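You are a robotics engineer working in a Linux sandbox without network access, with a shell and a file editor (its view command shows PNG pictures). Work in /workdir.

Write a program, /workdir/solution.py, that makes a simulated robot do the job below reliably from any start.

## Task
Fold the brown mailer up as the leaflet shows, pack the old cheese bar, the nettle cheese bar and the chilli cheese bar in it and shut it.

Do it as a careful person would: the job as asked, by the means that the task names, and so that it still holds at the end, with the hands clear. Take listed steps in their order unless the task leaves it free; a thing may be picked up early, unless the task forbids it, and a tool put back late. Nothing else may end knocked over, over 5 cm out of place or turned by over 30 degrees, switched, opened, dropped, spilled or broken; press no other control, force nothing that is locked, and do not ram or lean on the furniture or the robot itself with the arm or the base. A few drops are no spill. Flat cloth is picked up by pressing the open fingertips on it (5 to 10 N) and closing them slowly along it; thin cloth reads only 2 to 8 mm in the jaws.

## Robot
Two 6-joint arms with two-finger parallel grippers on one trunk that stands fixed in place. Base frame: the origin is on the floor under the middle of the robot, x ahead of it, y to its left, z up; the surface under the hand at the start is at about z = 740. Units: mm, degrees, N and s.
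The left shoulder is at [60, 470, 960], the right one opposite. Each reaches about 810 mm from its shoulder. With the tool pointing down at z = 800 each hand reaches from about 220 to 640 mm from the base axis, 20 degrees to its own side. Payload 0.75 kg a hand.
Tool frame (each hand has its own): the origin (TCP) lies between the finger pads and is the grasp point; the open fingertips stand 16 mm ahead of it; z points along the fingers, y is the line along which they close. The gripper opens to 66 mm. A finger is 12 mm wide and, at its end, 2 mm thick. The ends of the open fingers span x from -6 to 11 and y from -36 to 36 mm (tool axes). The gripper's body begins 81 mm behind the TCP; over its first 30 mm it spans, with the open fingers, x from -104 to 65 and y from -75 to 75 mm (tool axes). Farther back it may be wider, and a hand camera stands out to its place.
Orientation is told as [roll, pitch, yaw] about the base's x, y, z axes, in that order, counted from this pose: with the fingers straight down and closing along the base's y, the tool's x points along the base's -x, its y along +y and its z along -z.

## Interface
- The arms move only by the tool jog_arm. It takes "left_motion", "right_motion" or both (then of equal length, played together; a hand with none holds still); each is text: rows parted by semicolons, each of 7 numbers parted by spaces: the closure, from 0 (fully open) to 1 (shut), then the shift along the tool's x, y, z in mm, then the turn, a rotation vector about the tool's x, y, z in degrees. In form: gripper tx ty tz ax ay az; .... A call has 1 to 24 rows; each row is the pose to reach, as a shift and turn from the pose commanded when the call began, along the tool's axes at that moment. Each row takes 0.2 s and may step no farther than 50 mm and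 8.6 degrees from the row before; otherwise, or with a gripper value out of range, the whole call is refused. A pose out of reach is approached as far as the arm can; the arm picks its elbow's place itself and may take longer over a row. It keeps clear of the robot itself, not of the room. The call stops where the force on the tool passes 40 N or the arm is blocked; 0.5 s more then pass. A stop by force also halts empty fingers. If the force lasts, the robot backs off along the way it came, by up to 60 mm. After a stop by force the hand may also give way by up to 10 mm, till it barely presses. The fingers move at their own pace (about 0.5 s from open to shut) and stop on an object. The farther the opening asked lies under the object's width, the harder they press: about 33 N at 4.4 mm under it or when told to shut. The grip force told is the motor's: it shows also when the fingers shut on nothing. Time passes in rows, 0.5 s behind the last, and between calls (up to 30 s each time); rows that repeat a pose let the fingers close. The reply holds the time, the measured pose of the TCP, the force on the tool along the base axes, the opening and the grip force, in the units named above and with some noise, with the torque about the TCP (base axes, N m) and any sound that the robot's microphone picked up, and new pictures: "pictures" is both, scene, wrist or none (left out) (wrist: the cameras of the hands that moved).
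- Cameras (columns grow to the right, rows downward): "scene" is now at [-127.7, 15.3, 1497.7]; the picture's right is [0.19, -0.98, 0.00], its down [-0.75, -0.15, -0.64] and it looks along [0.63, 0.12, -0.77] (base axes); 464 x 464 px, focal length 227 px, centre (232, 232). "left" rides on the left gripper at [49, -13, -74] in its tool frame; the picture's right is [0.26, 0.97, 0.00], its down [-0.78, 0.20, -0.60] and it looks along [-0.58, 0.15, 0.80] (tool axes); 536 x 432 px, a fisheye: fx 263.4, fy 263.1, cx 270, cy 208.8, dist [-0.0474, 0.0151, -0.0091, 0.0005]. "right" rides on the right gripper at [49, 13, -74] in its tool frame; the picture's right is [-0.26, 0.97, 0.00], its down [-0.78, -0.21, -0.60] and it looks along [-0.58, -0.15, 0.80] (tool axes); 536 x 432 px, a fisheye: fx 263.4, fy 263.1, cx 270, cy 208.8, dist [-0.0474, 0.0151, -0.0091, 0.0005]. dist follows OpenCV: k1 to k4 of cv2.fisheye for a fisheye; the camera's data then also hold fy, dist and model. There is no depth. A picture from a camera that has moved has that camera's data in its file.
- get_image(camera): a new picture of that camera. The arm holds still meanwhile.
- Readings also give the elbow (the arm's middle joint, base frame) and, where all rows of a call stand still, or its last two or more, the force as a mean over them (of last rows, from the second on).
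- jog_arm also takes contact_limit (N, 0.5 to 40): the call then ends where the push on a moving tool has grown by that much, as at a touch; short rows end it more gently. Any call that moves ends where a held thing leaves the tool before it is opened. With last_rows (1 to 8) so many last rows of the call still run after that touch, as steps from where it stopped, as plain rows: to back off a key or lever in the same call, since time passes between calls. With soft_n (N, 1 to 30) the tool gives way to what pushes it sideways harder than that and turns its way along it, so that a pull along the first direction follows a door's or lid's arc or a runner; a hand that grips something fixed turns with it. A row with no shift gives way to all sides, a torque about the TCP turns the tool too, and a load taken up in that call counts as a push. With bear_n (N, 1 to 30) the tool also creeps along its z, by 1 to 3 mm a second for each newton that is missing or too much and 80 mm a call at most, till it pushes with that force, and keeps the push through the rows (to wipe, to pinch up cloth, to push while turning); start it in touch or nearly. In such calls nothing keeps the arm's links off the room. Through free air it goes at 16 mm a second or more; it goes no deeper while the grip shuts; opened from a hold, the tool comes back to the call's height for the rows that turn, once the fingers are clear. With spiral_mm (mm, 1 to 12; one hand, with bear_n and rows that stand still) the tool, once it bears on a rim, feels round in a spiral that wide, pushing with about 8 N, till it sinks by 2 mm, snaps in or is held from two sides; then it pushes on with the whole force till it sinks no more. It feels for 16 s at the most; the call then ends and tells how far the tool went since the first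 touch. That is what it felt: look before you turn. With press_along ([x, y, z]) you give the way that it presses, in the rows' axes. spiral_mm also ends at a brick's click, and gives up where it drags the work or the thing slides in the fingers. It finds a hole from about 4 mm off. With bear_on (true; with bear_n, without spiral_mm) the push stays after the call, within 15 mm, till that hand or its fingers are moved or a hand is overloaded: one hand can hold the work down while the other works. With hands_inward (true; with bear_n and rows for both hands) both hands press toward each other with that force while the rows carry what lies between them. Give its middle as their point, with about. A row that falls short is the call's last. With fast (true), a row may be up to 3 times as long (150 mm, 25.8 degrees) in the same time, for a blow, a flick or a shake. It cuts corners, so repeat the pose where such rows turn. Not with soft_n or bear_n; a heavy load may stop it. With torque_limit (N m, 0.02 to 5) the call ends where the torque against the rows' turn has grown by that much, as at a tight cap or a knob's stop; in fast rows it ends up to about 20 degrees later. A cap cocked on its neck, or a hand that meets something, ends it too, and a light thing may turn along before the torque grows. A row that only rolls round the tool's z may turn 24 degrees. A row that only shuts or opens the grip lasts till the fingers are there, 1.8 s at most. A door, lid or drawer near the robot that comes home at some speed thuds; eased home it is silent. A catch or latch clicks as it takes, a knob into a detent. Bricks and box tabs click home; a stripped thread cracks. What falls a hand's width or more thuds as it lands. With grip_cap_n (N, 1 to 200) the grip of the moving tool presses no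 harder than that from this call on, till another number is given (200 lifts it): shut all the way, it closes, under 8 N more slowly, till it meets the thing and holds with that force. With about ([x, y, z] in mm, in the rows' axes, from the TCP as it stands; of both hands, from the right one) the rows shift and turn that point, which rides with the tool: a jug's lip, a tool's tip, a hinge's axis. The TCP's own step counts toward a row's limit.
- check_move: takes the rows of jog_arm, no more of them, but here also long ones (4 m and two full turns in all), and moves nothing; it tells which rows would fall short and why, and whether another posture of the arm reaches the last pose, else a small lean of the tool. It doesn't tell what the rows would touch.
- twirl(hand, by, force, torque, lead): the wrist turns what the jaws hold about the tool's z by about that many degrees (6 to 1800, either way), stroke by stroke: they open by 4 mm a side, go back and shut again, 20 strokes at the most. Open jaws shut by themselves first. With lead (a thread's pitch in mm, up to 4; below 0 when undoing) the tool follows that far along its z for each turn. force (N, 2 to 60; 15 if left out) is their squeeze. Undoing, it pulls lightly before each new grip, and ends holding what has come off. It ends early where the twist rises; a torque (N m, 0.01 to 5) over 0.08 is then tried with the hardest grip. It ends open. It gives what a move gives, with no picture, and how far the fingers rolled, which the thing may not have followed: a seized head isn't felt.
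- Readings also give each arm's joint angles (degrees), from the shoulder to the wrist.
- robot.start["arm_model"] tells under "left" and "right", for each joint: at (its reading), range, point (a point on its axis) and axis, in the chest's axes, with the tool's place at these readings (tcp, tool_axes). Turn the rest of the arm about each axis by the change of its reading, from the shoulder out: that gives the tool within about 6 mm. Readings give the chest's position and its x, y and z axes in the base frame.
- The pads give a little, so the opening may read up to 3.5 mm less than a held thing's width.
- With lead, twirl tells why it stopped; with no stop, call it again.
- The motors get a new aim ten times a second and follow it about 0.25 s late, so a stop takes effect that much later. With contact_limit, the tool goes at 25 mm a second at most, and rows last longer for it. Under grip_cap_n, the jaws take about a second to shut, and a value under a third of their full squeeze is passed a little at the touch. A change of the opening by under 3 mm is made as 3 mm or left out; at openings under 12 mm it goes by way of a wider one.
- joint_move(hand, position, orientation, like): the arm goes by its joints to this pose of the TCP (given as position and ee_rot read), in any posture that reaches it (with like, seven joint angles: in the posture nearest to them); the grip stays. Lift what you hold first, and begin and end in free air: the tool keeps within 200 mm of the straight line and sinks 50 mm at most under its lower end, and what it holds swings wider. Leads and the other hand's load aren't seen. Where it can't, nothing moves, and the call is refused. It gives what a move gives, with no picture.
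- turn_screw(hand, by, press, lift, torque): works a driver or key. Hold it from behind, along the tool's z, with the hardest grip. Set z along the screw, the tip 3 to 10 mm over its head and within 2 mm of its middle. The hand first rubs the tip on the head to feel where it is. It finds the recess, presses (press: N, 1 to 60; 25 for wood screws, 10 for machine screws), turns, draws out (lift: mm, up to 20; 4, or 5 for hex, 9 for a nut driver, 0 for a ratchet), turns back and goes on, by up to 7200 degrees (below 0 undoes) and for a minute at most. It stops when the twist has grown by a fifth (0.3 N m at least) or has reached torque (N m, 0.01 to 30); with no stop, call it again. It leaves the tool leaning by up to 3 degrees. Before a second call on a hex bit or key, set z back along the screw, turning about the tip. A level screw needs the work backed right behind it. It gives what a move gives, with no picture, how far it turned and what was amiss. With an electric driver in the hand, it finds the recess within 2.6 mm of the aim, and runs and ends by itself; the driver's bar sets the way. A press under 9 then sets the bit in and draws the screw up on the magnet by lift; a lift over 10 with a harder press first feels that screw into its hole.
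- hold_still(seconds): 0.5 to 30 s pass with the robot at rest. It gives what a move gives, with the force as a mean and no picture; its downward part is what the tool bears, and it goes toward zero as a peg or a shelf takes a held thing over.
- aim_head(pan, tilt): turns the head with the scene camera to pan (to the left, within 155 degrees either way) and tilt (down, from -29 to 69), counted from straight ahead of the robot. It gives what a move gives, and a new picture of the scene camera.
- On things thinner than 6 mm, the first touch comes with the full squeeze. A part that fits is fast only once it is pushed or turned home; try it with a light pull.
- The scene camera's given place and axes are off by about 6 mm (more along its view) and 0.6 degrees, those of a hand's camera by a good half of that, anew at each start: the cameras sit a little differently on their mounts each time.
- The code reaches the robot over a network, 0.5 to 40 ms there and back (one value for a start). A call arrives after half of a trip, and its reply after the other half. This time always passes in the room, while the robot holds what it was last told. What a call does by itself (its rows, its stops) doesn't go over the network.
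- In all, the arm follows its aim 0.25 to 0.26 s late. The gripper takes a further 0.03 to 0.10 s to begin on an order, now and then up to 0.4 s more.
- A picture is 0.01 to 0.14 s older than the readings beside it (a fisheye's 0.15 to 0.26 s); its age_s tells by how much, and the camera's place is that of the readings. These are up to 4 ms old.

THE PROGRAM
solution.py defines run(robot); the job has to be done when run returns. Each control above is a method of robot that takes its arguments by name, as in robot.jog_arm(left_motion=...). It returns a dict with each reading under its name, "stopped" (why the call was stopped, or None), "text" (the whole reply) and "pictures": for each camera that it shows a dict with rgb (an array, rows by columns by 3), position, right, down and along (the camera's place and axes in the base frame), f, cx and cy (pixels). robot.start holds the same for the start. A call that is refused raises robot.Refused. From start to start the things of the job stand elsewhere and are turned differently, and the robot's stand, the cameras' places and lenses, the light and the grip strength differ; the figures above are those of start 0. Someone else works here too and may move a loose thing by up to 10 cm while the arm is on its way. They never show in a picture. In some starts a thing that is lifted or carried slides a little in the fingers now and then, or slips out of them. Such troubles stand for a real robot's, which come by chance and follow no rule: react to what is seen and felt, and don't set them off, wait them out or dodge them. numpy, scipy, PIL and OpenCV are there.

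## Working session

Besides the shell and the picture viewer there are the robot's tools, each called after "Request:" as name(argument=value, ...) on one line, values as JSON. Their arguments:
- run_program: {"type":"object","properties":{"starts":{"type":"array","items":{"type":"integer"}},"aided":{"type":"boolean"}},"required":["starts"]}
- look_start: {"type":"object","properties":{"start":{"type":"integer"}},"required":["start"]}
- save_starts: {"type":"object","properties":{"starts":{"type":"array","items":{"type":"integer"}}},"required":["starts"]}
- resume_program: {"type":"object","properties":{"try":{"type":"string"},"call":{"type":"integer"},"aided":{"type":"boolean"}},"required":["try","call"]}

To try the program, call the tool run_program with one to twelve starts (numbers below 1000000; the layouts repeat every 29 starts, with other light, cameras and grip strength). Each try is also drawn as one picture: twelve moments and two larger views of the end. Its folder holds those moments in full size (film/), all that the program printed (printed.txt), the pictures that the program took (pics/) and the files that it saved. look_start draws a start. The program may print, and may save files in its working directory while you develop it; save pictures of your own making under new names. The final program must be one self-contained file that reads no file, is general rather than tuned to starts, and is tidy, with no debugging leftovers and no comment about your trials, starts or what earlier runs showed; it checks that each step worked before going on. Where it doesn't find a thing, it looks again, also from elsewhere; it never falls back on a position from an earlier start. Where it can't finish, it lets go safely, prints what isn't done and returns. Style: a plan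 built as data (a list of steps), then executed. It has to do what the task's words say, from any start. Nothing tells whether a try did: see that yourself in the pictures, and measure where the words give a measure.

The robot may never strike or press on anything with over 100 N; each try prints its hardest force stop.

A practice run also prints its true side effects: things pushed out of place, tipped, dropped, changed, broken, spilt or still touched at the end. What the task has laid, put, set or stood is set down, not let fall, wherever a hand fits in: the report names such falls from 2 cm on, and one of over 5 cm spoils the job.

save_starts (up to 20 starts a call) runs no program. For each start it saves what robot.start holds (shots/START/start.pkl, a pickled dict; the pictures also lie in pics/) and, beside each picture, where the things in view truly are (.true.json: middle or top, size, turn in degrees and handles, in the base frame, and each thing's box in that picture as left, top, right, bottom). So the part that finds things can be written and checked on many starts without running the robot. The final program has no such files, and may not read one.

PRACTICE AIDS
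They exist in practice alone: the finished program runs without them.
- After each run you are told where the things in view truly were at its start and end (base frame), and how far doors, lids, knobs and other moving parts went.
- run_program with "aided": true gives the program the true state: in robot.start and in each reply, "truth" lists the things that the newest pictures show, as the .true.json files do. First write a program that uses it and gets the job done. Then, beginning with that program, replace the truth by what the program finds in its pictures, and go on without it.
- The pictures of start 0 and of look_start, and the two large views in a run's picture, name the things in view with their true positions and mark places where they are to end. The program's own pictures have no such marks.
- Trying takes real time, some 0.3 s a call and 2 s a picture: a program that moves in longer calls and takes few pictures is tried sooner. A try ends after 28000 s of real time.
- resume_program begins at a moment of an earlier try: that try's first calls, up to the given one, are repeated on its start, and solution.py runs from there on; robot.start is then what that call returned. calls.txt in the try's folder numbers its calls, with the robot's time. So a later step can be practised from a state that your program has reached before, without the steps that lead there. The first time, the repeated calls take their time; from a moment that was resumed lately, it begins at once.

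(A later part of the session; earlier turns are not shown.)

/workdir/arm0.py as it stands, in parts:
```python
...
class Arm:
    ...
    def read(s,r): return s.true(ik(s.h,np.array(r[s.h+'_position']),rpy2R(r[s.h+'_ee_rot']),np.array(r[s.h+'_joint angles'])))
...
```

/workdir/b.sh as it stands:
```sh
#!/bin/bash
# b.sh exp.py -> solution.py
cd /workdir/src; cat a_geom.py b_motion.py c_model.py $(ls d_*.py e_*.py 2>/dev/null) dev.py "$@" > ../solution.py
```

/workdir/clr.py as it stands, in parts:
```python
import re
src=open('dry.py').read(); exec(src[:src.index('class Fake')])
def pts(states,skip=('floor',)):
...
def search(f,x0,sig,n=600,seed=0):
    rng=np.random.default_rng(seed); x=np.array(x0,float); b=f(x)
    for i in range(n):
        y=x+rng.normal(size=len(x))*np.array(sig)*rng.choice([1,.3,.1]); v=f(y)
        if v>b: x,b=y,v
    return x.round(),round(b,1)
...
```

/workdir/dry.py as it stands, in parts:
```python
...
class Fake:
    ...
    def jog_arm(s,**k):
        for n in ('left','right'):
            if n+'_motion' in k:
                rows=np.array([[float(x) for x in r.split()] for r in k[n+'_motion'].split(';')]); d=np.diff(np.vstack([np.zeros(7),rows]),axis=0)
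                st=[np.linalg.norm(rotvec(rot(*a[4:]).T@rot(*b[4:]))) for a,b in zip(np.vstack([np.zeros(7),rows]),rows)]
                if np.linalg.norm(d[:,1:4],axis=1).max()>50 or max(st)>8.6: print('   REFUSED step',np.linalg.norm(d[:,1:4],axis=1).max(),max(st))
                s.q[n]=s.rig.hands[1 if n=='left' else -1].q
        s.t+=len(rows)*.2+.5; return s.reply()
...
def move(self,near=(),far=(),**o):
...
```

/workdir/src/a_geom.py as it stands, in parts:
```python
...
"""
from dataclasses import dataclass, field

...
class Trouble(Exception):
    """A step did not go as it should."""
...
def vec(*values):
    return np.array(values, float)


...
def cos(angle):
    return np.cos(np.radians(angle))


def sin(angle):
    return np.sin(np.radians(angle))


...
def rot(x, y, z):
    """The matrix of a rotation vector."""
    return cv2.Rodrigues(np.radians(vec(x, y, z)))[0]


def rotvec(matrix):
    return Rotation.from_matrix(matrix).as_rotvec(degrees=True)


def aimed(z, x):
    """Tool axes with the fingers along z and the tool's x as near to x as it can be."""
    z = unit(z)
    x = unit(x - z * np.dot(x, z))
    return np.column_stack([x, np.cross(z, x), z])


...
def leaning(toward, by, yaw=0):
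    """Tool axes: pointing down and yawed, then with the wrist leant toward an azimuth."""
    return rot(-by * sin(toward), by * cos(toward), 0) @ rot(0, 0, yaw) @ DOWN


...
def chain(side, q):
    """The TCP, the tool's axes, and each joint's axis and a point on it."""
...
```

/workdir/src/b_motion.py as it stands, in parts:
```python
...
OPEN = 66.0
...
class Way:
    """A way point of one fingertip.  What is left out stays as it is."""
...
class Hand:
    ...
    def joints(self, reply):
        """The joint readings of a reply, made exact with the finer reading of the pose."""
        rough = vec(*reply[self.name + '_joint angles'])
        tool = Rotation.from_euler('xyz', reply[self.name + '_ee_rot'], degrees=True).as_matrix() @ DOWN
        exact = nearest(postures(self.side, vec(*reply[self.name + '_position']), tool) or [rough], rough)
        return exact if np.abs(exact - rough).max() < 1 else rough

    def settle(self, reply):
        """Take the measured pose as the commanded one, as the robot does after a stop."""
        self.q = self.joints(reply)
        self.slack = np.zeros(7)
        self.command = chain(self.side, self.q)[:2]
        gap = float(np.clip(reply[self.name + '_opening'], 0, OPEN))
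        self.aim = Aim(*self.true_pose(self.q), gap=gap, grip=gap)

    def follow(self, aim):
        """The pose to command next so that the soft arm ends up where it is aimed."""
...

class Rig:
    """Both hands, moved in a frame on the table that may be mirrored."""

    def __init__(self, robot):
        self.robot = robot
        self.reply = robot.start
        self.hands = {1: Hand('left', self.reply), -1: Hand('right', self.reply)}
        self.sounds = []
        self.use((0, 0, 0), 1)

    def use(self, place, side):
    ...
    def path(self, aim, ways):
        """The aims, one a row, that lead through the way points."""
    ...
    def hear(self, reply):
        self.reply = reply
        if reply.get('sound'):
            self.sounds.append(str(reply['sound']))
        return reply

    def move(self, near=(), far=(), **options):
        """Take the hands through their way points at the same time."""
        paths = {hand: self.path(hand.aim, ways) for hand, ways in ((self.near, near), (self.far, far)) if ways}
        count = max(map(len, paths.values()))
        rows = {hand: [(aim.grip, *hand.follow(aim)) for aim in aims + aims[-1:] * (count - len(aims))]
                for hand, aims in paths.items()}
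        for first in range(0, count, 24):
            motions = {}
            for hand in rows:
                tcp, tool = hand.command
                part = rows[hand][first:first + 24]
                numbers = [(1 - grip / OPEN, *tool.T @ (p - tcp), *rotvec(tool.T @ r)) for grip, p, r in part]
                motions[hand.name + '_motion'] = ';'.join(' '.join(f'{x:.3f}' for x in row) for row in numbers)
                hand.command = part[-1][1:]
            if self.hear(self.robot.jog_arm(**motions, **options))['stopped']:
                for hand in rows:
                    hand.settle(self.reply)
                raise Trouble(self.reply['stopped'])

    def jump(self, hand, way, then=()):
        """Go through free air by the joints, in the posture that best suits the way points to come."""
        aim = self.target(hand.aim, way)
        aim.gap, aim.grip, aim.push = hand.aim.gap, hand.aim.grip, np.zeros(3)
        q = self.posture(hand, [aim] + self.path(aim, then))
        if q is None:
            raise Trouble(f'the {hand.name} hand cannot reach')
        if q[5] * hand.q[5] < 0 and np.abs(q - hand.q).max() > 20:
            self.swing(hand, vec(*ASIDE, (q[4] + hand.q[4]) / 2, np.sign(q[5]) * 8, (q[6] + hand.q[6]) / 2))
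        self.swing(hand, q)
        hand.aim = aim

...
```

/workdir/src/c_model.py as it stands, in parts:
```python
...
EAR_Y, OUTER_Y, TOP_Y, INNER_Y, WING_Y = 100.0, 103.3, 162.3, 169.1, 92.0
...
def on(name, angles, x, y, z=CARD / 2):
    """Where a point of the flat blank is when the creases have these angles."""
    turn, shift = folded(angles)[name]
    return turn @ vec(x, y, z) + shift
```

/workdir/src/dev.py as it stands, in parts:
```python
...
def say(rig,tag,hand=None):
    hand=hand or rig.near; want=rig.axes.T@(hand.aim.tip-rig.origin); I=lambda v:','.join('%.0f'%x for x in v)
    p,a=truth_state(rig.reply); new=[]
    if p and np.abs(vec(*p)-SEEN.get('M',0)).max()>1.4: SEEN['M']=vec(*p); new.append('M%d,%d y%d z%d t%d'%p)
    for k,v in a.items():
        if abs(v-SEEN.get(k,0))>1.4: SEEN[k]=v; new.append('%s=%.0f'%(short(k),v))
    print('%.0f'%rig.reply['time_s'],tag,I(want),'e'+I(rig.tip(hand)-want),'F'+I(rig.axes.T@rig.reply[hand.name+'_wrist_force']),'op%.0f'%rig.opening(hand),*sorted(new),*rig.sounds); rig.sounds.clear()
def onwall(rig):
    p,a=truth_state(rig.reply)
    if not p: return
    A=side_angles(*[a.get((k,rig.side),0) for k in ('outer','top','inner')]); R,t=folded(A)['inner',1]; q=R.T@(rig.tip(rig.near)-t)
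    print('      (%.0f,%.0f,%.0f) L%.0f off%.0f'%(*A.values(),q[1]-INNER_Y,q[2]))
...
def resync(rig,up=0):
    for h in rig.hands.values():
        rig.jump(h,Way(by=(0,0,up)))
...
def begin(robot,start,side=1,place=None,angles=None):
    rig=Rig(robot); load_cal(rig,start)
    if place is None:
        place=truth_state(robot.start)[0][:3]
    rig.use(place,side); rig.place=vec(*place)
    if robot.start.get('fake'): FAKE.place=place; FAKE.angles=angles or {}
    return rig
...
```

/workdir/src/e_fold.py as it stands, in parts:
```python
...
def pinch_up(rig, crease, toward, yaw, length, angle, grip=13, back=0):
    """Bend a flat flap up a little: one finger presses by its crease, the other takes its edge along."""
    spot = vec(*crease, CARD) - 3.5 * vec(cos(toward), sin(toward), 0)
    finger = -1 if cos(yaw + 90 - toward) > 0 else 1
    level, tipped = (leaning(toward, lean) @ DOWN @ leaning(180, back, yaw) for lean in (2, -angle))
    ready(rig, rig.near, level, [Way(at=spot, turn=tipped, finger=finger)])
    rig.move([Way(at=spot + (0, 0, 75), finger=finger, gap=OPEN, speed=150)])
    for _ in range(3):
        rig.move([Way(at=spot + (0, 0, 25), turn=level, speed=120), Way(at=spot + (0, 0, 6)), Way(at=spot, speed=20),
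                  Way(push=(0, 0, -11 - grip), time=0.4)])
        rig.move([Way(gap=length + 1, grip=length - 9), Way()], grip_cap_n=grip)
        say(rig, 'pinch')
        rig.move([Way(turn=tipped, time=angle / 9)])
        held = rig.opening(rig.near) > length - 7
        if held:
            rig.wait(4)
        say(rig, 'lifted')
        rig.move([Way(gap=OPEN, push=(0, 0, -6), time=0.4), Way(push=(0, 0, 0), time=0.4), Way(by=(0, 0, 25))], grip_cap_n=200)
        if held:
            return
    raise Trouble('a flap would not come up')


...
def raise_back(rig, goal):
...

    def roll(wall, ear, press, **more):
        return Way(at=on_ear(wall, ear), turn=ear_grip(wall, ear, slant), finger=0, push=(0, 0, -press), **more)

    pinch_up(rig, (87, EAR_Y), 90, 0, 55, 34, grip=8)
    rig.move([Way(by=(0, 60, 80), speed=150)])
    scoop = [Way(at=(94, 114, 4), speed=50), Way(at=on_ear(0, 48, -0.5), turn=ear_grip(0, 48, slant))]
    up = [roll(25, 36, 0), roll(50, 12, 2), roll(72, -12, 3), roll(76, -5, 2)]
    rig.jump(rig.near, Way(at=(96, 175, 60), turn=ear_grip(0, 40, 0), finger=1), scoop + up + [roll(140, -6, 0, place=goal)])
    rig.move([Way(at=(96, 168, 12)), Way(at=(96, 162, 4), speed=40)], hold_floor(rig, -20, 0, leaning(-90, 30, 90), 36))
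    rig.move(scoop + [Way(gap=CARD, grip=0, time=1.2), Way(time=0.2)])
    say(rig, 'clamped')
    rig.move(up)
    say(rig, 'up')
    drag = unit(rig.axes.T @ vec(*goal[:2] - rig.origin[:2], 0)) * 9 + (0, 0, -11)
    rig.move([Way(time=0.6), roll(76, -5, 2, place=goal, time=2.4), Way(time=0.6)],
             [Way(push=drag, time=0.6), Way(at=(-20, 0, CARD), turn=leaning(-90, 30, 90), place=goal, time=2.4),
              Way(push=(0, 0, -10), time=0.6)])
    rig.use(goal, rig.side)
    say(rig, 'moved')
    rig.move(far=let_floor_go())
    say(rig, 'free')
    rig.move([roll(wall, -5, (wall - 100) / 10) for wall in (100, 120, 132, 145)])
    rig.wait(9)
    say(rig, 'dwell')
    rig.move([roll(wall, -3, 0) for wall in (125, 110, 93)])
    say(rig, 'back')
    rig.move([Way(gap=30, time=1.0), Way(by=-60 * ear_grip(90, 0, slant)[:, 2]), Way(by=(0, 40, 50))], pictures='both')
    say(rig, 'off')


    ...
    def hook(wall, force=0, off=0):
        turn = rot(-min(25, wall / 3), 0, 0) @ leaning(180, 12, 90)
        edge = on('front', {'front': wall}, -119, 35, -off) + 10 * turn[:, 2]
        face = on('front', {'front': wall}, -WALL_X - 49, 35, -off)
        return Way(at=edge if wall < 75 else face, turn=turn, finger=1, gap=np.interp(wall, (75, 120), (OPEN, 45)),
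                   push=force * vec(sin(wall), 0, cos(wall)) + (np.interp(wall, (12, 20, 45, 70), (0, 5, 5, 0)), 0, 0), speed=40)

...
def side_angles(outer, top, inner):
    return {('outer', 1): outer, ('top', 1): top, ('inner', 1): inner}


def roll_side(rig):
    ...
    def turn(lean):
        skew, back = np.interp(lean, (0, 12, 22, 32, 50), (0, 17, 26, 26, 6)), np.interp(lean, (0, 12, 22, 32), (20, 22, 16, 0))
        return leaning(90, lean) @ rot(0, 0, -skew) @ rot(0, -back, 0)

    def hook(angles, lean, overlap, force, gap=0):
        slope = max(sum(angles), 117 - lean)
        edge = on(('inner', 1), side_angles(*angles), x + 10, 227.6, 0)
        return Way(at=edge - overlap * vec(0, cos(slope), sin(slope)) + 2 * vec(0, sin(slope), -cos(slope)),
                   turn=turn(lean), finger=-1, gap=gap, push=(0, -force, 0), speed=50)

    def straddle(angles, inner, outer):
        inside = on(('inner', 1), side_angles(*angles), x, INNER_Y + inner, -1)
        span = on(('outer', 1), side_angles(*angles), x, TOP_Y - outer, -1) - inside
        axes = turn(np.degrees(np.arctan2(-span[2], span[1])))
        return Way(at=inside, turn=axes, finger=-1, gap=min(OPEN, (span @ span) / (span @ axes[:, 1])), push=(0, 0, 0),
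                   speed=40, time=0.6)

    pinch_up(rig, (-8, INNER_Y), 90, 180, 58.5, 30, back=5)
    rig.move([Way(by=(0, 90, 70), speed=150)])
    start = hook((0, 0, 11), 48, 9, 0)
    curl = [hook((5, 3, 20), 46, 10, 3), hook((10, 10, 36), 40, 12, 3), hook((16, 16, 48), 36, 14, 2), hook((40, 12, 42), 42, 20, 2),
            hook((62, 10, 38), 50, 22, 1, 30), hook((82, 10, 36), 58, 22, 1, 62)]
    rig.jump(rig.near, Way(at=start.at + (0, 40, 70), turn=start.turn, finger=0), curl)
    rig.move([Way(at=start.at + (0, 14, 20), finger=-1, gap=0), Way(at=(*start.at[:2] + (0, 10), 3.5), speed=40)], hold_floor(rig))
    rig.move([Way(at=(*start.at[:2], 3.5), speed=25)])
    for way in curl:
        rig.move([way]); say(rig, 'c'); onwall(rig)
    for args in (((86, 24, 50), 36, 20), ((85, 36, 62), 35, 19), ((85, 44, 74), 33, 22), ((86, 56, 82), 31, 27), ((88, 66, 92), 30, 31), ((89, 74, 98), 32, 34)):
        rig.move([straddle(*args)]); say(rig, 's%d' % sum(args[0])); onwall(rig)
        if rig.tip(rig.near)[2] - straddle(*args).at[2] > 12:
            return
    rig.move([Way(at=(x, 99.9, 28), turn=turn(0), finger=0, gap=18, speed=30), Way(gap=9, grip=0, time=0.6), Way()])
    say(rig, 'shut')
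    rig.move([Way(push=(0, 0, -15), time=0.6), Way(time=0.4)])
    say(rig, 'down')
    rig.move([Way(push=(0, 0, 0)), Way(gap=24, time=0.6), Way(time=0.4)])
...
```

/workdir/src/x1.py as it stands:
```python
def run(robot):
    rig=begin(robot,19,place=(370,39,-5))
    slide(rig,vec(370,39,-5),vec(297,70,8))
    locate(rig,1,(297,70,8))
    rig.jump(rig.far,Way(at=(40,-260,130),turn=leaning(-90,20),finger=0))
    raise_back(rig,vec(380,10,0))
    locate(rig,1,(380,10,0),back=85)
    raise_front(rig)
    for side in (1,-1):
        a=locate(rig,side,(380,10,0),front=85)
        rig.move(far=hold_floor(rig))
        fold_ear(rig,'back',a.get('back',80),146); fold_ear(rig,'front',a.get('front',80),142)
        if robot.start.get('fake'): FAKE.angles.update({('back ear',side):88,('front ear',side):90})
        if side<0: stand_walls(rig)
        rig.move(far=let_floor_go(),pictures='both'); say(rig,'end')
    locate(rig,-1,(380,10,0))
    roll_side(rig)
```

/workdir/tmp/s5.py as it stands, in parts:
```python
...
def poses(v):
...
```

```bash
cd /workdir && tail -12 runs/025_start19/printed.txt | cut -c1-150; python3 - <<'E'
s=open('src/e_fold.py').read()
s=s.replace("rig.move([roll(wall, -5, (wall - 100) / 10) for wall in (100, 120, 132, 145)])","rig.move([roll(100, -5, 0), roll(120, -7, 2), roll(135, -13, 4), roll(147, -21, 6)])")
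s=s.replace("rig.move([roll(wall, -3, 0) for wall in (125, 110, 93)])","rig.move([roll(130, -10, 0), roll(110, 0, 0), roll(93, 5, 0)])")
s=s.replace("roll(140, -6, 0, place=goal)","roll(147, -21, 0, place=goal)")
open('src/e_fold.py','w').write(s)
E
./b.sh x1.py; python3 dry.py | cut -c1-260 | sed -n 4,10p
```

```text
48 free l [ 68. 126.  28.] err [-2.  3. -3.] F [-5.  2.  2.] op 2.0 | M384,4 y4 z744 t1 Lbe=-9 b=73
50 over l [ 57. 126.  30.] err [-2.  3. -5.] F [ 8. -2. -3.] op 2.0 | M383,4 y5 z745 t2 Lbe=-10 Lfe=2 Lo=2 b=97
51 over l [ 47. 126.  27.] err [-1.  2. -4.] F [ 5. -4. -3.] op 2.0 | M382,4 y4 z748 t4 Lbe=-11 Lfe=3 Lo=4 b=117
52 over l [ 43. 126.  25.] err [-3.  1. -4.] F [ 2. -1.  4.] op 2.0 | M369,9 y-2 z742 t0 Lbe=-4 b=128
53 over l [ 41. 126.  23.] err [-3.  1. -4.] F [ 1. -1.  5.] op 2.0 | M369,9 y-3 z741 t0 Lbe=-4 b=134
54 over l [ 39. 126.  21.] err [-1.  2.  0.] F [ 1.  2. 15.] op 2.1 | M372,9 y-2 z744 t2 Lbe=-4 b=136
61 dwell l [ 39. 126.  21.] err [-0.  3.  1.] F [ 2.  1. 15.] op 2.0 | M373,9 y-2 z745 t2 Lbe=-4 b=137
62 back l [ 51. 126.  28.] err [-1.  2. -2.] F [-4.  2.  2.] op 1.9 | M368,12 y-5 z745 t2 Lbe=2 b=108
64 back l [ 58. 126.  30.] err [-2.  2. -3.] F [-7.  3.  4.] op 1.9 | M367,13 y-6 z746 t2 Lbe=3 b=93
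65 back l [ 63. 126.  29.] err [-2.  3. -2.] F [-7.  2.  3.] op 1.9 | M368,13 y-5 z749 t3 Lbe=3 Lo=2 b=84
65 back l [ 65. 126.  29.] err [-1.  2. -3.] F [-8.  2.  3.] op 1.9 | M369,12 y-5 z749 t3 Lbe=3 Lo=2 b=79
68 off l [ 72. 212. 117.] err [ 1.  0. -2.] F [ 8. -1. -4.] op 30.5 | M369,12 y-5 z741 t0 Lbe=3
   clamped    t=44 #115 l.rail/table:11 | l reach506 q4[-131,-18] q5[-78,89] q6[54,161] r reach490 q4[28,38] q5[22,34] q6[-64,-56]
   up         t=48 #124  | l reach447 q4[-130,-98] q5[-73,-52] q6[40,151]
   moved      t=52 #133  | l reach471 q4[-115,-98] q5[-60,-52] q6[40,64] r reach490 q4[33,36] q5[27,28] q6[-67,-61]
   free       t=56 #141  | r reach478 q4[15,36] q5[27,37] q6[-133,-60]
   dwell      t=68 #148 l.rail/Lbe:11 | l reach455 q4[-112,-40] q5[-55,-36] q6[-63,57]
   back       t=71 #154 l.rail/Lbe:12 | l reach395 q4[-90,-44] q5[-39,-36] q6[-56,36]
   off        t=74 #161  | l reach395 q4[-108,-90] q5[-48,-39] q6[36,47]
```

Request:
run_program(starts=[19], aided=true)

```text
start 19: the program crashed; ended at 284 s after 97 calls; force stops 0; side effects: cheese mailer is still touched; cheese mailer right side is still touched; cheese mailer right inner is still touched; picture: runs/040_start19/film.png
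truly, at the start (base frame, mm): brown mailer middle [370.0, 39.0, 741.0], turned -95.0 degrees; old cheese bar middle [411.0, 369.0, 749.0], turned -141.0 degrees; brown mailer inside top [374.0, 39.0, 743.0], turned -95.0 degrees; nettle cheese bar middle [654.0, 180.0, 749.0], turned -92.0 degrees; chilli cheese bar middle [436.0, -393.0, 749.0], turned 121.0 degrees; brown mailer left inner wall middle [387.0, 236.0, 741.0], turned to 0.0 degrees (shut 90.0, open 0.0); brown mailer left wall top middle [384.0, 204.0, 741.0], turned to 0.0 degrees (shut 90.0, open 0.0); brown mailer left outer wall middle [382.0, 172.0, 741.0], turned to -0.0 degrees (shut 90.0, open 0.0); brown mailer left back ear middle [468.0, 157.0, 741.0], turned to 0.0 degrees (shut 90.0, open 0.0); brown mailer left front ear middle [294.0, 172.0, 741.0], turned to -0.0 degrees (shut 90.0, open 0.0); brown mailer right wall top middle [356.0, -126.0, 741.0], turned to 0.0 degrees (shut 90.0, open 0.0); brown mailer right inner wall middle [353.0, -158.0, 741.0], turned to 0.0 degrees (shut 90.0, open 0.0); brown mailer right outer wall middle [359.0, -93.0, 741.0], turned to -0.0 degrees (shut 90.0, open 0.0); brown mailer right front ear middle [272.0, -79.0, 741.0], turned to -0.0 degrees (shut 90.0, open 0.0); brown mailer left lid wing middle [556.0, 137.0, 741.0], turned to 0.0 degrees (shut 90.0, open 0.0); brown mailer right back ear middle [446.0, -94.0, 741.0], turned to 0.0 degrees (shut 90.0, open 0.0)
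truly, at the end (base frame, mm): brown mailer middle [367.0, 11.0, 741.0], turned -93.0 degrees; old cheese bar middle [411.0, 369.0, 749.0], turned -141.0 degrees; brown mailer inside top [371.0, 11.0, 743.0], turned -93.0 degrees; nettle cheese bar middle [654.0, 180.0, 749.0], turned -92.0 degrees; chilli cheese bar middle [436.0, -393.0, 749.0], turned 121.0 degrees; brown mailer right front ear middle [326.0, -87.0, 772.0], turned to 90.0 degrees (shut 90.0, open 0.0); brown mailer right wall top middle [362.0, -90.0, 804.0], turned to 26.0 degrees (shut 90.0, open 0.0); brown mailer right inner wall middle [362.0, -78.0, 780.0], turned to 131.4 degrees (shut 90.0, open 0.0); brown mailer right outer wall middle [362.0, -92.0, 771.0], turned to 90.4 degrees (shut 90.0, open 0.0); brown mailer left front ear middle [337.0, 114.0, 772.0], turned to 86.9 degrees (shut 90.0, open 0.0); brown mailer front wall middle [305.0, 14.0, 771.0], turned to 84.0 degrees (shut 90.0, open 0.0); brown mailer right back ear middle [398.0, -91.0, 773.0], turned to 89.9 degrees (shut 90.0, open 0.0); brown mailer left back ear middle [410.0, 111.0, 773.0], turned to 84.2 degrees (shut 90.0, open 0.0); brown mailer back wall middle [430.0, 7.0, 771.0], turned to 82.7 degrees (shut 90.0, open 0.0); brown mailer left outer wall middle [375.0, 144.0, 741.0], turned to 0.0 degrees (shut 90.0, open 0.0); brown mailer left wall top middle [376.0, 176.0, 742.0], turned to 0.5 degrees (shut 90.0, open 0.0)
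truly, parts that move: brown mailer left inner wall turns from 90 (shut) to 0 (open) degrees: 0 at the start, 0 to 0.5 on the way, 0.4 at the end; brown mailer left wall top turns from 90 (shut) to 0 (open) degrees: 0 at the start, 0 to 0.7 on the way, 0.5 at the end; brown mailer left outer wall turns from 90 (shut) to 0 (open) degrees: -0 at the start, -0 to 1.4 on the way, 0 at the end; brown mailer left back ear turns from 90 (shut) to 0 (open) degrees: 0 at the start, -19.5 to 142.7 on the way, 84.2 at the end; brown mailer left front ear turns from 90 (shut) to 0 (open) degrees: -0 at the start, -14.8 to 146.8 on the way, 86.9 at the end; brown mailer right wall top turns from 90 (shut) to 0 (open) degrees: 0 at the start, 0 to 26 on the way, 26 at the end; brown mailer right inner wall turns from 90 (shut) to 0 (open) degrees: 0 at the start, 0 to 131.4 on the way, 131.4 at the end; brown mailer right outer wall turns from 90 (shut) to 0 (open) degrees: -0 at the start, -0.1 to 90.7 on the way, 90.4 at the end
4 e1,0,-2 F2,-7,-6 op66 f=60
117 over -19,35,30 e-3,-4,3 F-10,5,11 op46 Lfe=-10 Rfe=-10 f=140
127 dwell -19,35,30 e-2,-5,2 F-8,2,8 op46 Lfe=-15 Rfe=-15 f=142
129 back -75,35,49 e2,-0,-0 F7,-6,-5 op61 Lfe=-1 Rfe=-1 f=84
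133 off -85,175,139 e-3,0,1 F5,-5,-2 op61
145 over 36,67,32 e3,-1,2 F-4,4,3 op0 Lbe=141 b=71
157 off 25,198,109 e0,2,1 F6,-2,-5 op0 Lbe=84
165 over -37,72,34 e-4,-3,0 F-5,6,3 op0 Lfe=147 f=74
176 off -29,196,110 e1,-1,-0 F6,-3,-3 op0 Lfe=87
179 end -29,196,110 e-0,-0,-0 F6,-3,-4 op0
196 over 36,67,32 e4,0,4 F-4,6,4 op0 Rbe=143
207 off 25,198,109 e-0,0,1 F6,-4,-6 op0 Rbe=86
215 over -37,72,34 e-4,-3,2 F-3,7,2 op0 Rfe=146
227 off -29,196,110 e1,0,1 F5,-4,-4 op0 Rfe=87
231 front -90,140,85 e1,-1,2 F3,-5,-4 op0 f=84
236 back 57,114,84 e5,2,-2 F9,-4,-6 op0 Rw=8 b=92
238 off 85,190,110 e2,2,-1 F8,-2,-5 op0 Rw=2 b=84
241 end 85,190,110 e1,2,-1 F6,-2,-5 op0
249 pinch -8,166,3 e-1,1,-1 F0,-0,23 op61 M367,10 y-3 z742 t0
257 lifted -8,166,3 e-1,1,-1 F-5,6,29 op59 Rfe=90 Ri=33 Rt=2
270 c -17,220,24 e4,-0,1 F7,0,-6 op0 Rfe=87 Ri=20 Ro=5 Rt=4
      (5,4,20) L53 off-8
271 c -17,201,50 e3,1,2 F1,3,-5 op0 Ri=34 Ro=10 Rt=13
      (10,13,34) L50 off-7
272 c -17,177,65 e1,-0,1 F0,1,-4 op0 Ri=44 Ro=22 Rt=14
      (22,14,44) L40 off-5
274 c -17,153,83 e0,-1,3 F1,1,1 op0 Ri=37 Ro=45 Rt=10
      (45,10,37) L37 off-4
275 c -17,124,96 e1,-1,3 F-2,2,3 op30 Ri=35 Ro=64 Rt=9
      (64,9,35) L38 off-2
276 c -17,92,98 e2,-1,4 F-3,4,4 op62 Rbe=88 Ro=81
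      (81,9,35) L41 off-1
277 s160 -27,72,81 e8,3,3 F0,3,-3 op57 Rbe=90 Rfe=90 Ri=44 Ro=90 Rt=15
      (90,15,44) L32 off0
279 s183 -27,70,67 e6,1,4 F-1,2,2 op51 Ri=69
      (90,16,69) L31 off0
280 s203 -27,73,55 e4,0,6 F-2,7,4 op45 Ri=90
      (90,15,90) L29 off1
282 s224 -27,78,45 e2,1,4 F-4,9,7 op35 Rbe=93 Rfe=94 Ri=118
      (91,13,118) L28 off1
Traceback (most recent call last):
  File "solution.py", line 696, in run
    roll_side(rig)
    ~~~~~~~~~^^^^^
  File "solution.py", line 617, in roll_side
    rig.move([straddle(*args)]); say(rig, 's%d' % sum(args[0])); onwall(rig)
    ~~~~~~~~^^^^^^^^^^^^^^^^^^^
  File "solution.py", line 294, in move
    raise Trouble(self.reply['stopped'])
<run_path>.Trouble: stopped in row 3 (right hand): the held thing left the tool; the commanded pose is now the measured one
```

```bash
cd /workdir; cat runs/040_start19/calls.txt | sed -n 74,97p | tr '\n' ';'; head -12 runs/040_start19/printed.txt | cut -c1-120; python3 - <<'E'
s=open('src/b_motion.py').read()
a=s.index('    def move(self'); b=s.index('    def jump(')
s=s[:a]+'''    def move(self, near=(), far=(), carrying=False, **options):
        """Take the hands through their way points at the same time."""
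        paths = {hand: self.path(hand.aim, ways) for hand, ways in ((self.near, near), (self.far, far)) if ways}
        count = max(map(len, paths.values()))
        rows = {hand: [(aim.grip, *hand.follow(aim)) for aim in aims + aims[-1:] * (count - len(aims))]
                for hand, aims in paths.items()}
        first = 0
        while first < count:
            motions = {hand.name + '_motion': hand.spell(rows[hand][first:first + 24]) for hand in rows}
            stop = self.hear(self.robot.jog_arm(**motions, **options))['stopped']
            if not stop:
                first += 24
            elif 'left the tool' in stop and not carrying:      # a flap has slid along the fingers
                first += int(re.search(r'row (\\d+)', stop)[1])
                for hand in rows:
                    hand.command = chain(hand.side, hand.joints(self.reply))[:2]
                    rows[hand][first:first] = [(rows[hand][first - 1][0], *halfway(hand.command, rows[hand][first - 1][1:])),
                                               rows[hand][first - 1]]
                count += 2
            else:
                for hand in rows:
                    hand.settle(self.reply)
                raise Trouble(stop)

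'''+s[b:]
s=s.replace('''

class Rig:''','''
    def spell(self, rows):
        """The text of a motion through these openings and poses, the last of which is then the commanded one."""
        tcp, tool = self.command
        self.command = rows[-1][1:]
        numbers = [(1 - grip / OPEN, *tool.T @ (p - tcp), *rotvec(tool.T @ r)) for grip, p, r in rows]
        return ';'.join(' '.join(f'{x:.3f}' for x in row) for row in numbers)


class Rig:''')
open('src/b_motion.py','w').write(s)
s=open('src/a_geom.py').read()
s=s.replace("from dataclasses import","import re\nfrom dataclasses import")
s=s.replace('''def aimed(z, x):''','''def halfway(a, b):
    """The pose midway between two poses."""
    return (a[0] + b[0]) / 2, a[1] @ rot(*rotvec(a[1].T @ b[1]) / 2)


def aimed(z, x):''')
open('src/a_geom.py','w').write(s)
s=open('src/e_fold.py').read()
s=s.replace("""hook((40, 12, 42), 42, 20, 2),
            hook((62, 10, 38), 50, 22, 1, 30), hook((82, 10, 36), 58, 22, 1, 62)]""","""hook((42, 10, 38), 42, 24, 2),
            hook((66, 9, 35), 48, 32, 2, 24), hook((88, 9, 35), 50, 41, 3, 48)]""")
s=s.replace("def straddle(angles, inner, outer):","def straddle(angles, inner, outer, clear=0, force=0):")
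s=s.replace("span = on(('outer', 1), side_angles(*angles), x, TOP_Y - outer, -1) - inside","span = on(('outer', 1), side_angles(*angles), x, TOP_Y - outer, -1 - clear) - inside")
s=s.replace("push=(0, 0, 0),\n                   speed=40, time=0.6)","push=force * vec(0, -sin(sum(angles)), cos(sum(angles))),\n                   speed=40, time=0.6)")
s=s.replace("(((86, 24, 50), 36, 20), ((85, 36, 62), 35, 19), ((85, 44, 74), 33, 22), ((86, 56, 82), 31, 27), ((88, 66, 92), 30, 31), ((89, 74, 98), 32, 34))",
 "(((92, 35, 38), 16, 20, 9, 6), ((91, 60, 42), 20, 18, 7, 5), ((89, 78, 48), 24, 22, 5, 4), ((88, 85, 64), 28, 29, 3, 3), ((89, 87, 80), 31, 34, 1, 3))")
open('src/e_fold.py','w').write(s)
E
cat > src/x1.py <<'E'
def run(robot):
    rig=begin(robot,19,side=-1,place=(367,10,-3),angles={'back':84,'front':84,('back ear',1):88,('front ear',1):90,('back ear',-1):88,('front ear',-1):90})
    if not robot.start.get('fake'): resync(rig)
    else:
        rig.jump(rig.near,Way(at=(85,190,110),turn=leaning(90,50,90))); rig.jump(rig.far,Way(at=(-30,-270,120),turn=leaning(-110,16,155))); say(rig,'x')
    roll_side(rig)
E
./b.sh x1.py; python3 dry.py | cut -c1-200
```

```text
74 241.0 s jog_arm;75 244.2 s joint_move;76 245.5 s jog_arm;77 247.8 s jog_arm;78 248.8 s jog_arm;79 252.8 s jog_arm;80 257.3 s hold_still;81 259.0 s jog_arm;82 260.3 s jog_arm;83 263.1 s joint_move;84 264.0 s joint_move;85 267.7 s jog_arm;86 268.6 s jog_arm;87 269.7 s jog_arm;88 271.0 s jog_arm;89 272.1 s jog_arm;90 273.5 s jog_arm;91 274.8 s jog_arm;92 276.1 s jog_arm;93 277.4 s jog_arm;94 279.3 s jog_arm;95 280.4 s jog_arm;96 281.5 s jog_arm;97 283.9 s jog_arm;11 slid -20,191,73 e0,-0,0 F5,-3,-5 op66 M301,69 y6 z742 t0
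19 pinch 87,96,3 e-2,2,-2 F-5,5,21 op56
28 lifted 87,96,3 e-2,2,-1 F-7,7,24 op54 Lbe=38
45 clamped 87,119,19 e2,-0,2 F3,-1,5 op2 Lbe=48
49 up 68,126,28 e4,3,-5 F7,-2,-10 op2 Lbe=-2 b=74
53 moved 68,126,28 e0,5,-5 F-7,3,0 op2 Lbe=-8 M386,5 y4 z742 t0
57 free 68,126,28 e-1,2,-4 F-6,3,2 op2 M381,4 y2 z743 t1
70 dwell 41,124,25 e-1,2,-2 F3,-1,0 op2 Lbe=-20 M372,8 y-1 z743 t1 b=143
72 back 55,126,29 e1,0,0 F-6,2,4 op2 Lbe=11 Lfe=2 M370,10 y-6 z751 t4 b=91
76 off 55,212,118 e0,0,-0 F7,-3,-4 op30 Lbe=4 M366,10 y-4 z741 t0
85 pinch -55,35,3 e-1,2,-2 F-3,6,25 op61 b=83
89 lifted -55,35,3 e-4,2,-1 F-4,5,25 op50 f=7
   x          t=6 #15  | 
   pinch      t=14 #31  | r reach384 q4[-7,-5] q5[30,44] q6[-129,-124]
   lifted     t=22 #40 r.rail/Rfe:10 | r reach478 q4[-21,-8] q5[33,73] q6[-122,-111]
   c          t=34 #72 r.rail/Rfe:10 r.rail/table:10 | r reach477 q4[-23,100] q5[39,75] q6[-117,-50] l reach459 q4[8,10] q5[34,42] q6[-144,-139]
   c          t=35 #74  | r reach303 q4[82,93] q5[32,37] q6[-47,-26]
   c          t=36 #76  | r reach323 q4[69,78] q5[28,30] q6[-18,-2]
   c          t=38 #78  | r reach327 q4[72,78] q5[29,31] q6[-16,-7]
   c          t=39 #80  | r reach330 q4[82,92] q5[31,33] q6[-34,-21]
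   c          t=40 #82  | r reach339 q4[94,99] q5[34,34] q6[-43,-37]
   s165       t=41 #84  | r reach347 q4[95,98] q5[28,32] q6[-39,-30]
   s193       t=42 #86  | r reach379 q4[27,87] q5[16,22] q6[-16,58]
   s215       t=43 #88  | r reach402 q4[-21,7] q5[19,27] q6[79,106]
   s237       t=45 #90  | r reach409 q4[-27,-23] q5[28,30] q6[107,109]
   s256       t=46 #92  | r reach410 q4[-29,-28] q5[30,30] q6[109,110]
   shut       t=48 #96  | r reach434 q4[-29,-28] q5[33,40] q6[87,104]
   down       t=49 #99  | r reach434 q4[-29,-29] q5[40,40] q6[87,87]
   open       t=51 #103  | r reach434 q4[-29,-29] q5[40,40] q6[87,87]
   off        t=54 #110  | r reach438 q4[-28,-24] q5[42,51] q6[76,86] l reach459 q4[8,17] q5[34,42] q6[-150,-143]
```

Request:
resume_program(try="runs/040_start19", call=74, aided=true)

```text
start 19: the program ran to its end; ended at 294 s after 29 calls; force stops 0; side effects: none; picture: runs/041_start19/film.png
truly, at the start (base frame, mm): brown mailer middle [370.0, 39.0, 741.0], turned -95.0 degrees; old cheese bar middle [411.0, 369.0, 749.0], turned -141.0 degrees; brown mailer inside top [374.0, 39.0, 743.0], turned -95.0 degrees; nettle cheese bar middle [654.0, 180.0, 749.0], turned -92.0 degrees; chilli cheese bar middle [436.0, -393.0, 749.0], turned 121.0 degrees; brown mailer left inner wall middle [387.0, 236.0, 741.0], turned to 0.0 degrees (shut 90.0, open 0.0); brown mailer left wall top middle [384.0, 204.0, 741.0], turned to 0.0 degrees (shut 90.0, open 0.0); brown mailer left outer wall middle [382.0, 172.0, 741.0], turned to -0.0 degrees (shut 90.0, open 0.0); brown mailer left back ear middle [468.0, 157.0, 741.0], turned to 0.0 degrees (shut 90.0, open 0.0); brown mailer left front ear middle [294.0, 172.0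, 741.0], turned to -0.0 degrees (shut 90.0, open 0.0); brown mailer right wall top middle [356.0, -126.0, 741.0], turned to 0.0 degrees (shut 90.0, open 0.0); brown mailer right inner wall middle [353.0, -158.0, 741.0], turned to 0.0 degrees (shut 90.0, open 0.0); brown mailer right outer wall middle [359.0, -93.0, 741.0], turned to -0.0 degrees (shut 90.0, open 0.0); brown mailer right front ear middle [272.0, -79.0, 741.0], turned to -0.0 degrees (shut 90.0, open 0.0); brown mailer left lid wing middle [556.0, 137.0, 741.0], turned to 0.0 degrees (shut 90.0, open 0.0); brown mailer right back ear middle [446.0, -94.0, 741.0], turned to 0.0 degrees (shut 90.0, open 0.0)
truly, at the end (base frame, mm): brown mailer middle [368.0, 21.0, 741.0], turned -95.0 degrees; old cheese bar middle [411.0, 369.0, 749.0], turned -141.0 degrees; brown mailer inside top [372.0, 20.0, 743.0], turned -95.0 degrees; nettle cheese bar middle [654.0, 180.0, 749.0], turned -92.0 degrees; chilli cheese bar middle [436.0, -393.0, 749.0], turned 121.0 degrees; brown mailer right wall top middle [357.0, -120.0, 791.0], turned to 27.9 degrees (shut 90.0, open 0.0); brown mailer right inner wall middle [359.0, -95.0, 808.0], turned to 72.8 degrees (shut 90.0, open 0.0); brown mailer left inner wall middle [384.0, 218.0, 742.0], turned to 0.4 degrees (shut 90.0, open 0.0); brown mailer right lid wing middle [430.0, -99.0, 858.0], turned to 1.5 degrees (shut 90.0, open 0.0); brown mailer left wall top middle [381.0, 186.0, 742.0], turned to 0.5 degrees (shut 90.0, open 0.0); brown mailer right outer wall middle [358.0, -101.0, 765.0], turned to 51.4 degrees (shut 90.0, open 0.0); brown mailer right front ear middle [324.0, -78.0, 772.0], turned to 86.9 degrees (shut 90.0, open 0.0); brown mailer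 left lid wing middle [449.0, 128.0, 858.0], turned to 0.1 degrees (shut 90.0, open 0.0); brown mailer left front ear middle [340.0, 124.0, 772.0], turned to 86.7 degrees (shut 90.0, open 0.0); brown mailer left outer wall middle [379.0, 153.0, 742.0], turned to 0.0 degrees (shut 90.0, open 0.0); brown mailer right back ear middle [396.0, -84.0, 773.0], turned to 85.8 degrees (shut 90.0, open 0.0)
truly, parts that move: brown mailer left inner wall turns from 90 (shut) to 0 (open) degrees: 0 at the start, 0 to 0.5 on the way, 0.4 at the end; brown mailer left wall top turns from 90 (shut) to 0 (open) degrees: 0 at the start, 0 to 0.7 on the way, 0.5 at the end; brown mailer left outer wall turns from 90 (shut) to 0 (open) degrees: -0 at the start, -0 to 1.4 on the way, 0 at the end; brown mailer left back ear turns from 90 (shut) to 0 (open) degrees: 0 at the start, -19.5 to 142.7 on the way, 84.1 at the end; brown mailer left front ear turns from 90 (shut) to 0 (open) degrees: -0 at the start, -14.8 to 146.8 on the way, 86.7 at the end; brown mailer right wall top turns from 90 (shut) to 0 (open) degrees: 0 at the start, 0 to 58.8 on the way, 27.9 at the end; brown mailer right inner wall turns from 90 (shut) to 0 (open) degrees: 0 at the start, 0 to 130.7 on the way, 72.8 at the end; brown mailer right outer wall turns from 90 (shut) to 0 (open) degrees: -0 at the start, -0.1 to 90.5 on the way, 51.4 at the end
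250 pinch -8,166,3 e-1,2,-1 F-1,2,24 op59 M367,10 y-3 z742 t0 Rbe=86 Rfe=87 Rw=2 f=84
259 lifted -8,166,3 e-1,5,-0 F-5,7,27 op54 Ri=32 b=82
271 c -17,220,24 e1,-1,1 F6,-1,-7 op0 Lbe=84 Lfe=87 M368,12 y-3 z741 t0 Ri=20 Ro=4 Rt=5
      (4,5,20) L52 off-7
272 c -17,201,50 e0,-1,1 F-1,4,-5 op0 Ri=36 Ro=8 Rt=13
      (8,13,36) L50 off-4
274 c -17,177,65 e0,-0,0 F1,3,-4 op0 Ri=46 Ro=18
      (18,14,46) L43 off-2
275 c -17,155,81 e0,-1,2 F-1,2,-1 op0 Ri=44 Ro=37
      (37,12,44) L40 off-0
276 c -17,123,88 e-0,-1,3 F-3,5,4 op24 Ri=36 Ro=64 Rt=9
      (64,9,36) L32 off0
277 c -17,95,83 e-1,-6,6 F-5,4,4 op49 Rbe=88 Rfe=89 Ro=85
      (85,8,36) L29 off2
278 s165 -27,82,72 e6,1,2 F-2,5,8 op46 Rbe=90 Ri=49 Ro=90 Rt=18
      (90,18,49) L19 off2
280 s193 -27,76,62 e6,3,3 F-1,4,7 op46 Ri=68 Rt=30
      (90,30,68) L20 off0
282 s215 -27,77,50 e3,2,0 F-0,2,5 op40 Rbe=88 Ri=100 Ro=84 Rt=28
      (84,28,100) L32 off-0
283 s237 -27,81,39 e2,1,2 F-1,3,5 op32 Ri=125 Ro=89 Rt=25
      (89,25,125) L32 off-2
284 s256 -27,88,31 e1,-3,7 F-3,2,8 op23 Rbe=90 Ri=131 Rt=28
      (90,28,131) L32 off-2
287 shut -27,100,28 e0,-2,4 F-3,1,5 op10 Ri=124 Rt=51 b=84
289 down -27,100,28 e1,-1,3 F0,2,19 op8 Ri=121 Rt=59
291 open -27,100,28 e0,-3,2 F-2,3,2 op25 Ri=117 Rt=47
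294 off -42,220,138 e0,1,-1 F4,-7,-2 op24 M368,21 y-5 z741 t0 Rbe=86 Rfe=87 Ri=73 Ro=51 Rt=28
```

```bash
cd /workdir; python3 - <<'E'
s=open('src/e_fold.py').read()
a=s.index("    for args in (((92, 35, 38)"); b=s.index("        rig.move([straddle(*args)])")
s=s[:a]+'''    for way in (Way(at=(x, 75, 82), turn=turn(36), push=(0, -2, -2), speed=40), Way(at=(x, 83, 73), turn=turn(18), push=(0, 0, -4), speed=40),
                Way(at=(x, 96.5, 71), turn=turn(0), finger=0, gap=6, push=(0, 0, -9), speed=30),
                Way(at=(x, 93, 63), push=(0, 0, -22), time=1.0), Way(time=2.5),
                Way(at=(x, 91, 71), push=(0, 0, -2), time=0.6), Way(at=(x, 88, 72), finger=-1, gap=58, push=(0, 0, 0), time=0.8)):
        rig.move([way]); say(rig, 'p'); onwall(rig)
    for args in (((76, 58, 50), 30, 14, 8), ((87, 68, 64), 30, 24, 2, 2), ((89, 76, 82), 31, 31, 1, 3)):
'''+s[b:]
s=s.replace("hook((66, 9, 35), 48, 32, 2, 24), hook((88, 9, 35), 50, 41, 3, 48)]","hook((64, 9, 35), 44, 24, 2), hook((84, 9, 35), 44, 24, 2)]")
s=s.replace("hook((42, 10, 38), 42, 24, 2)","hook((42, 10, 38), 42, 21, 2)")
open('src/e_fold.py','w').write(s)
E
./b.sh x1.py; python3 dry.py | cut -c1-200 | tail -18
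```

```text
   c          t=36 #76  | r reach323 q4[69,78] q5[28,30] q6[-18,-2]
   c          t=38 #78  | r reach327 q4[72,78] q5[29,31] q6[-15,-7]
   c          t=39 #80  | r reach343 q4[78,79] q5[30,31] q6[-15,-14]
   c          t=40 #82  | r reach366 q4[77,78] q5[28,30] q6[-13,-8]
   p          t=41 #84 r.d405/Rw:11 | r reach387 q4[56,72] q5[25,27] q6[-1,24]
   p          t=43 #87  | r reach421 q4[-19,40] q5[21,33] q6[41,103]
   p          t=44 #90  | r reach441 q4[-26,-20] q5[36,46] q6[83,99]
   p          t=46 #93  | r reach443 q4[-26,-26] q5[45,46] q6[83,84]
   p          t=49 #100  | r reach443 q4[-26,-26] q5[45,45] q6[84,84]
   p          t=50 #102  | r reach446 q4[-26,-26] q5[46,47] q6[83,84]
   p          t=51 #104  | r reach440 q4[-27,-26] q5[44,46] q6[83,83]
   s184       t=53 #108  | r reach416 q4[-22,22] q5[17,40] q6[64,84]
   s219       t=54 #110  | r reach410 q4[-25,1] q5[20,30] q6[84,108]
   s247       t=56 #112  | r reach416 q4[-31,-27] q5[31,33] q6[109,110]
   shut       t=58 #116  | r reach434 q4[-30,-29] q5[35,40] q6[87,104]
   down       t=59 #119  | r reach434 q4[-29,-29] q5[40,40] q6[87,87]
   open       t=61 #123  | r reach434 q4[-29,-29] q5[40,40] q6[87,87]
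   off        t=64 #130  | r reach438 q4[-28,-24] q5[42,51] q6[76,86] l reach459 q4[8,17] q5[34,42] q6[-150,-143]
```

Request:
resume_program(try="runs/040_start19", call=74, aided=true)

```text
start 19: the program ran to its end; ended at 293 s after 30 calls; force stops 0; side effects: cheese mailer is still touched; cheese mailer right side is still touched; cheese mailer right inner is still touched; picture: runs/042_start19/film.png
truly, at the start (base frame, mm): brown mailer middle [370.0, 39.0, 741.0], turned -95.0 degrees; old cheese bar middle [411.0, 369.0, 749.0], turned -141.0 degrees; brown mailer inside top [374.0, 39.0, 743.0], turned -95.0 degrees; nettle cheese bar middle [654.0, 180.0, 749.0], turned -92.0 degrees; chilli cheese bar middle [436.0, -393.0, 749.0], turned 121.0 degrees; brown mailer left inner wall middle [387.0, 236.0, 741.0], turned to 0.0 degrees (shut 90.0, open 0.0); brown mailer left wall top middle [384.0, 204.0, 741.0], turned to 0.0 degrees (shut 90.0, open 0.0); brown mailer left outer wall middle [382.0, 172.0, 741.0], turned to -0.0 degrees (shut 90.0, open 0.0); brown mailer left back ear middle [468.0, 157.0, 741.0], turned to 0.0 degrees (shut 90.0, open 0.0); brown mailer left front ear middle [294.0, 172.0, 741.0], turned to -0.0 degrees (shut 90.0, open 0.0); brown mailer right wall top middle [356.0, -126.0, 741.0], turned to 0.0 degrees (shut 90.0, open 0.0); brown mailer right inner wall middle [353.0, -158.0, 741.0], turned to 0.0 degrees (shut 90.0, open 0.0); brown mailer right outer wall middle [359.0, -93.0, 741.0], turned to -0.0 degrees (shut 90.0, open 0.0); brown mailer right front ear middle [272.0, -79.0, 741.0], turned to -0.0 degrees (shut 90.0, open 0.0); brown mailer left lid wing middle [556.0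, 137.0, 741.0], turned to 0.0 degrees (shut 90.0, open 0.0); brown mailer right back ear middle [446.0, -94.0, 741.0], turned to 0.0 degrees (shut 90.0, open 0.0)
truly, at the end (base frame, mm): brown mailer middle [368.0, 12.0, 741.0], turned -93.0 degrees; old cheese bar middle [411.0, 369.0, 749.0], turned -141.0 degrees; brown mailer inside top [372.0, 12.0, 743.0], turned -93.0 degrees; nettle cheese bar middle [654.0, 180.0, 749.0], turned -92.0 degrees; chilli cheese bar middle [436.0, -393.0, 749.0], turned 121.0 degrees; brown mailer right front ear middle [327.0, -82.0, 772.0], turned to 97.9 degrees (shut 90.0, open 0.0); brown mailer right wall top middle [363.0, -89.0, 804.0], turned to 0.7 degrees (shut 90.0, open 0.0); brown mailer right inner wall middle [364.0, -64.0, 793.0], turned to 118.5 degrees (shut 90.0, open 0.0); brown mailer right outer wall middle [363.0, -90.0, 771.0], turned to 91.1 degrees (shut 90.0, open 0.0); brown mailer front wall middle [306.0, 16.0, 771.0], turned to 83.8 degrees (shut 90.0, open 0.0); brown mailer left front ear middle [337.0, 116.0, 772.0], turned to 86.9 degrees (shut 90.0, open 0.0); brown mailer right back ear middle [399.0, -80.0, 771.0], turned to 110.9 degrees (shut 90.0, open 0.0); brown mailer left back ear middle [408.0, 113.0, 771.0], turned to 84.1 degrees (shut 90.0, open 0.0); brown mailer back wall middle [428.0, 9.0, 771.0], turned to 87.5 degrees (shut 90.0, open 0.0); brown mailer left outer wall middle [375.0, 145.0, 742.0], turned to 0.0 degrees (shut 90.0, open 0.0); brown mailer right lid wing middle [425.0, -104.0, 859.0], turned to 1.5 degrees (shut 90.0, open 0.0)
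truly, parts that move: brown mailer left inner wall turns from 90 (shut) to 0 (open) degrees: 0 at the start, 0 to 0.4 on the way, 0.4 at the end; brown mailer left wall top turns from 90 (shut) to 0 (open) degrees: 0 at the start, 0 to 0.5 on the way, 0.5 at the end; brown mailer left outer wall turns from 90 (shut) to 0 (open) degrees: -0 at the start, -0 to -0 on the way, 0 at the end; brown mailer left back ear turns from 90 (shut) to 0 (open) degrees: 0 at the start, 0 to 84.2 on the way, 84.1 at the end; brown mailer left front ear turns from 90 (shut) to 0 (open) degrees: -0 at the start, -0 to 86.9 on the way, 86.9 at the end; brown mailer right wall top turns from 90 (shut) to 0 (open) degrees: 0 at the start, 0 to 14.5 on the way, 0.7 at the end; brown mailer right inner wall turns from 90 (shut) to 0 (open) degrees: 0 at the start, 0 to 118.5 on the way, 118.5 at the end; brown mailer right outer wall turns from 90 (shut) to 0 (open) degrees: -0 at the start, -0.1 to 91.1 on the way, 91.1 at the end
250 pinch -8,166,3 e-1,2,-1 F-2,2,24 op59 M367,10 y-3 z742 t0 Rbe=86 Rfe=87 Rw=2 f=84
259 lifted -8,166,3 e-1,5,-0 F-5,7,27 op54 Ri=32 b=83
271 c -17,220,24 e2,-1,1 F5,0,-6 op0 Lbe=84 Lfe=87 M368,13 y-3 z741 t0 Ri=20 Ro=5 Rt=4
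      (5,4,20) L52 off-7
272 c -17,201,50 e1,-1,2 F1,3,-4 op0 Ri=34 Ro=9 Rt=13
      (9,13,34) L50 off-4
273 c -17,177,65 e-0,0,1 F1,1,-4 op0 Ri=46 Ro=18
      (18,14,46) L44 off-2
274 c -17,155,84 e0,-1,2 F1,1,-4 op0 Ri=42 Ro=38
      (38,12,42) L42 off0
276 c -17,124,95 e1,-2,2 F-3,6,3 op0 Ri=37 Ro=62 Rt=9
      (62,9,37) L39 off1
277 c -17,91,96 e-0,-2,2 F-4,6,3 op0 Rbe=88 Rfe=88 Ri=33 Ro=83 Rt=8
      (83,8,33) L38 off2
278 p -27,75,82 e4,-0,3 F-2,6,5 op0 Rbe=90 Rfe=90 Ri=43 Ro=90 Rt=13
      (90,13,43) L32 off2
280 p -27,83,73 e-1,-0,1 F-3,6,5 op0 Ri=65 Ro=87 Rt=14
      (87,14,65) L23 off-0
282 p -27,96,71 e-1,6,-7 F-2,7,3 op6 Rbe=86 Rfe=87 Ri=103 Ro=64 Rt=12
      (64,12,103) L29 off-1
283 p -27,93,63 e-1,0,0 F-4,8,25 op7 Rbe=102 Ro=72
      (72,12,103) L29 off-1
286 p -27,93,63 e-1,-0,0 F-2,4,24 op6 b=85
      (72,12,104) L29 off-1
287 p -27,91,71 e-0,3,-4 F0,1,-3 op6 Rbe=86 Ri=99 Rt=8
      (72,8,99) L30 off-1
289 p -27,88,72 e0,-1,-0 F3,-8,-2 op58 Ri=97 Ro=66 b=83
      (66,7,97) L44 off-1
290 s184 -27,83,64 e1,-1,3 F2,-5,-0 op52 Ro=72
      (72,7,98) L42 off1
292 s219 -27,75,46 e-1,-5,6 F-4,5,8 op39 Rbe=112 Rfe=90 Ri=109 Ro=90 b=87
      (90,8,109) L35 off0
293 s247 -27,83,35 e-1,-12,16 F-9,11,22 op35 Rbe=111 Rfe=98 Ri=118 Rt=1
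      (91,1,118) L35 off0
```

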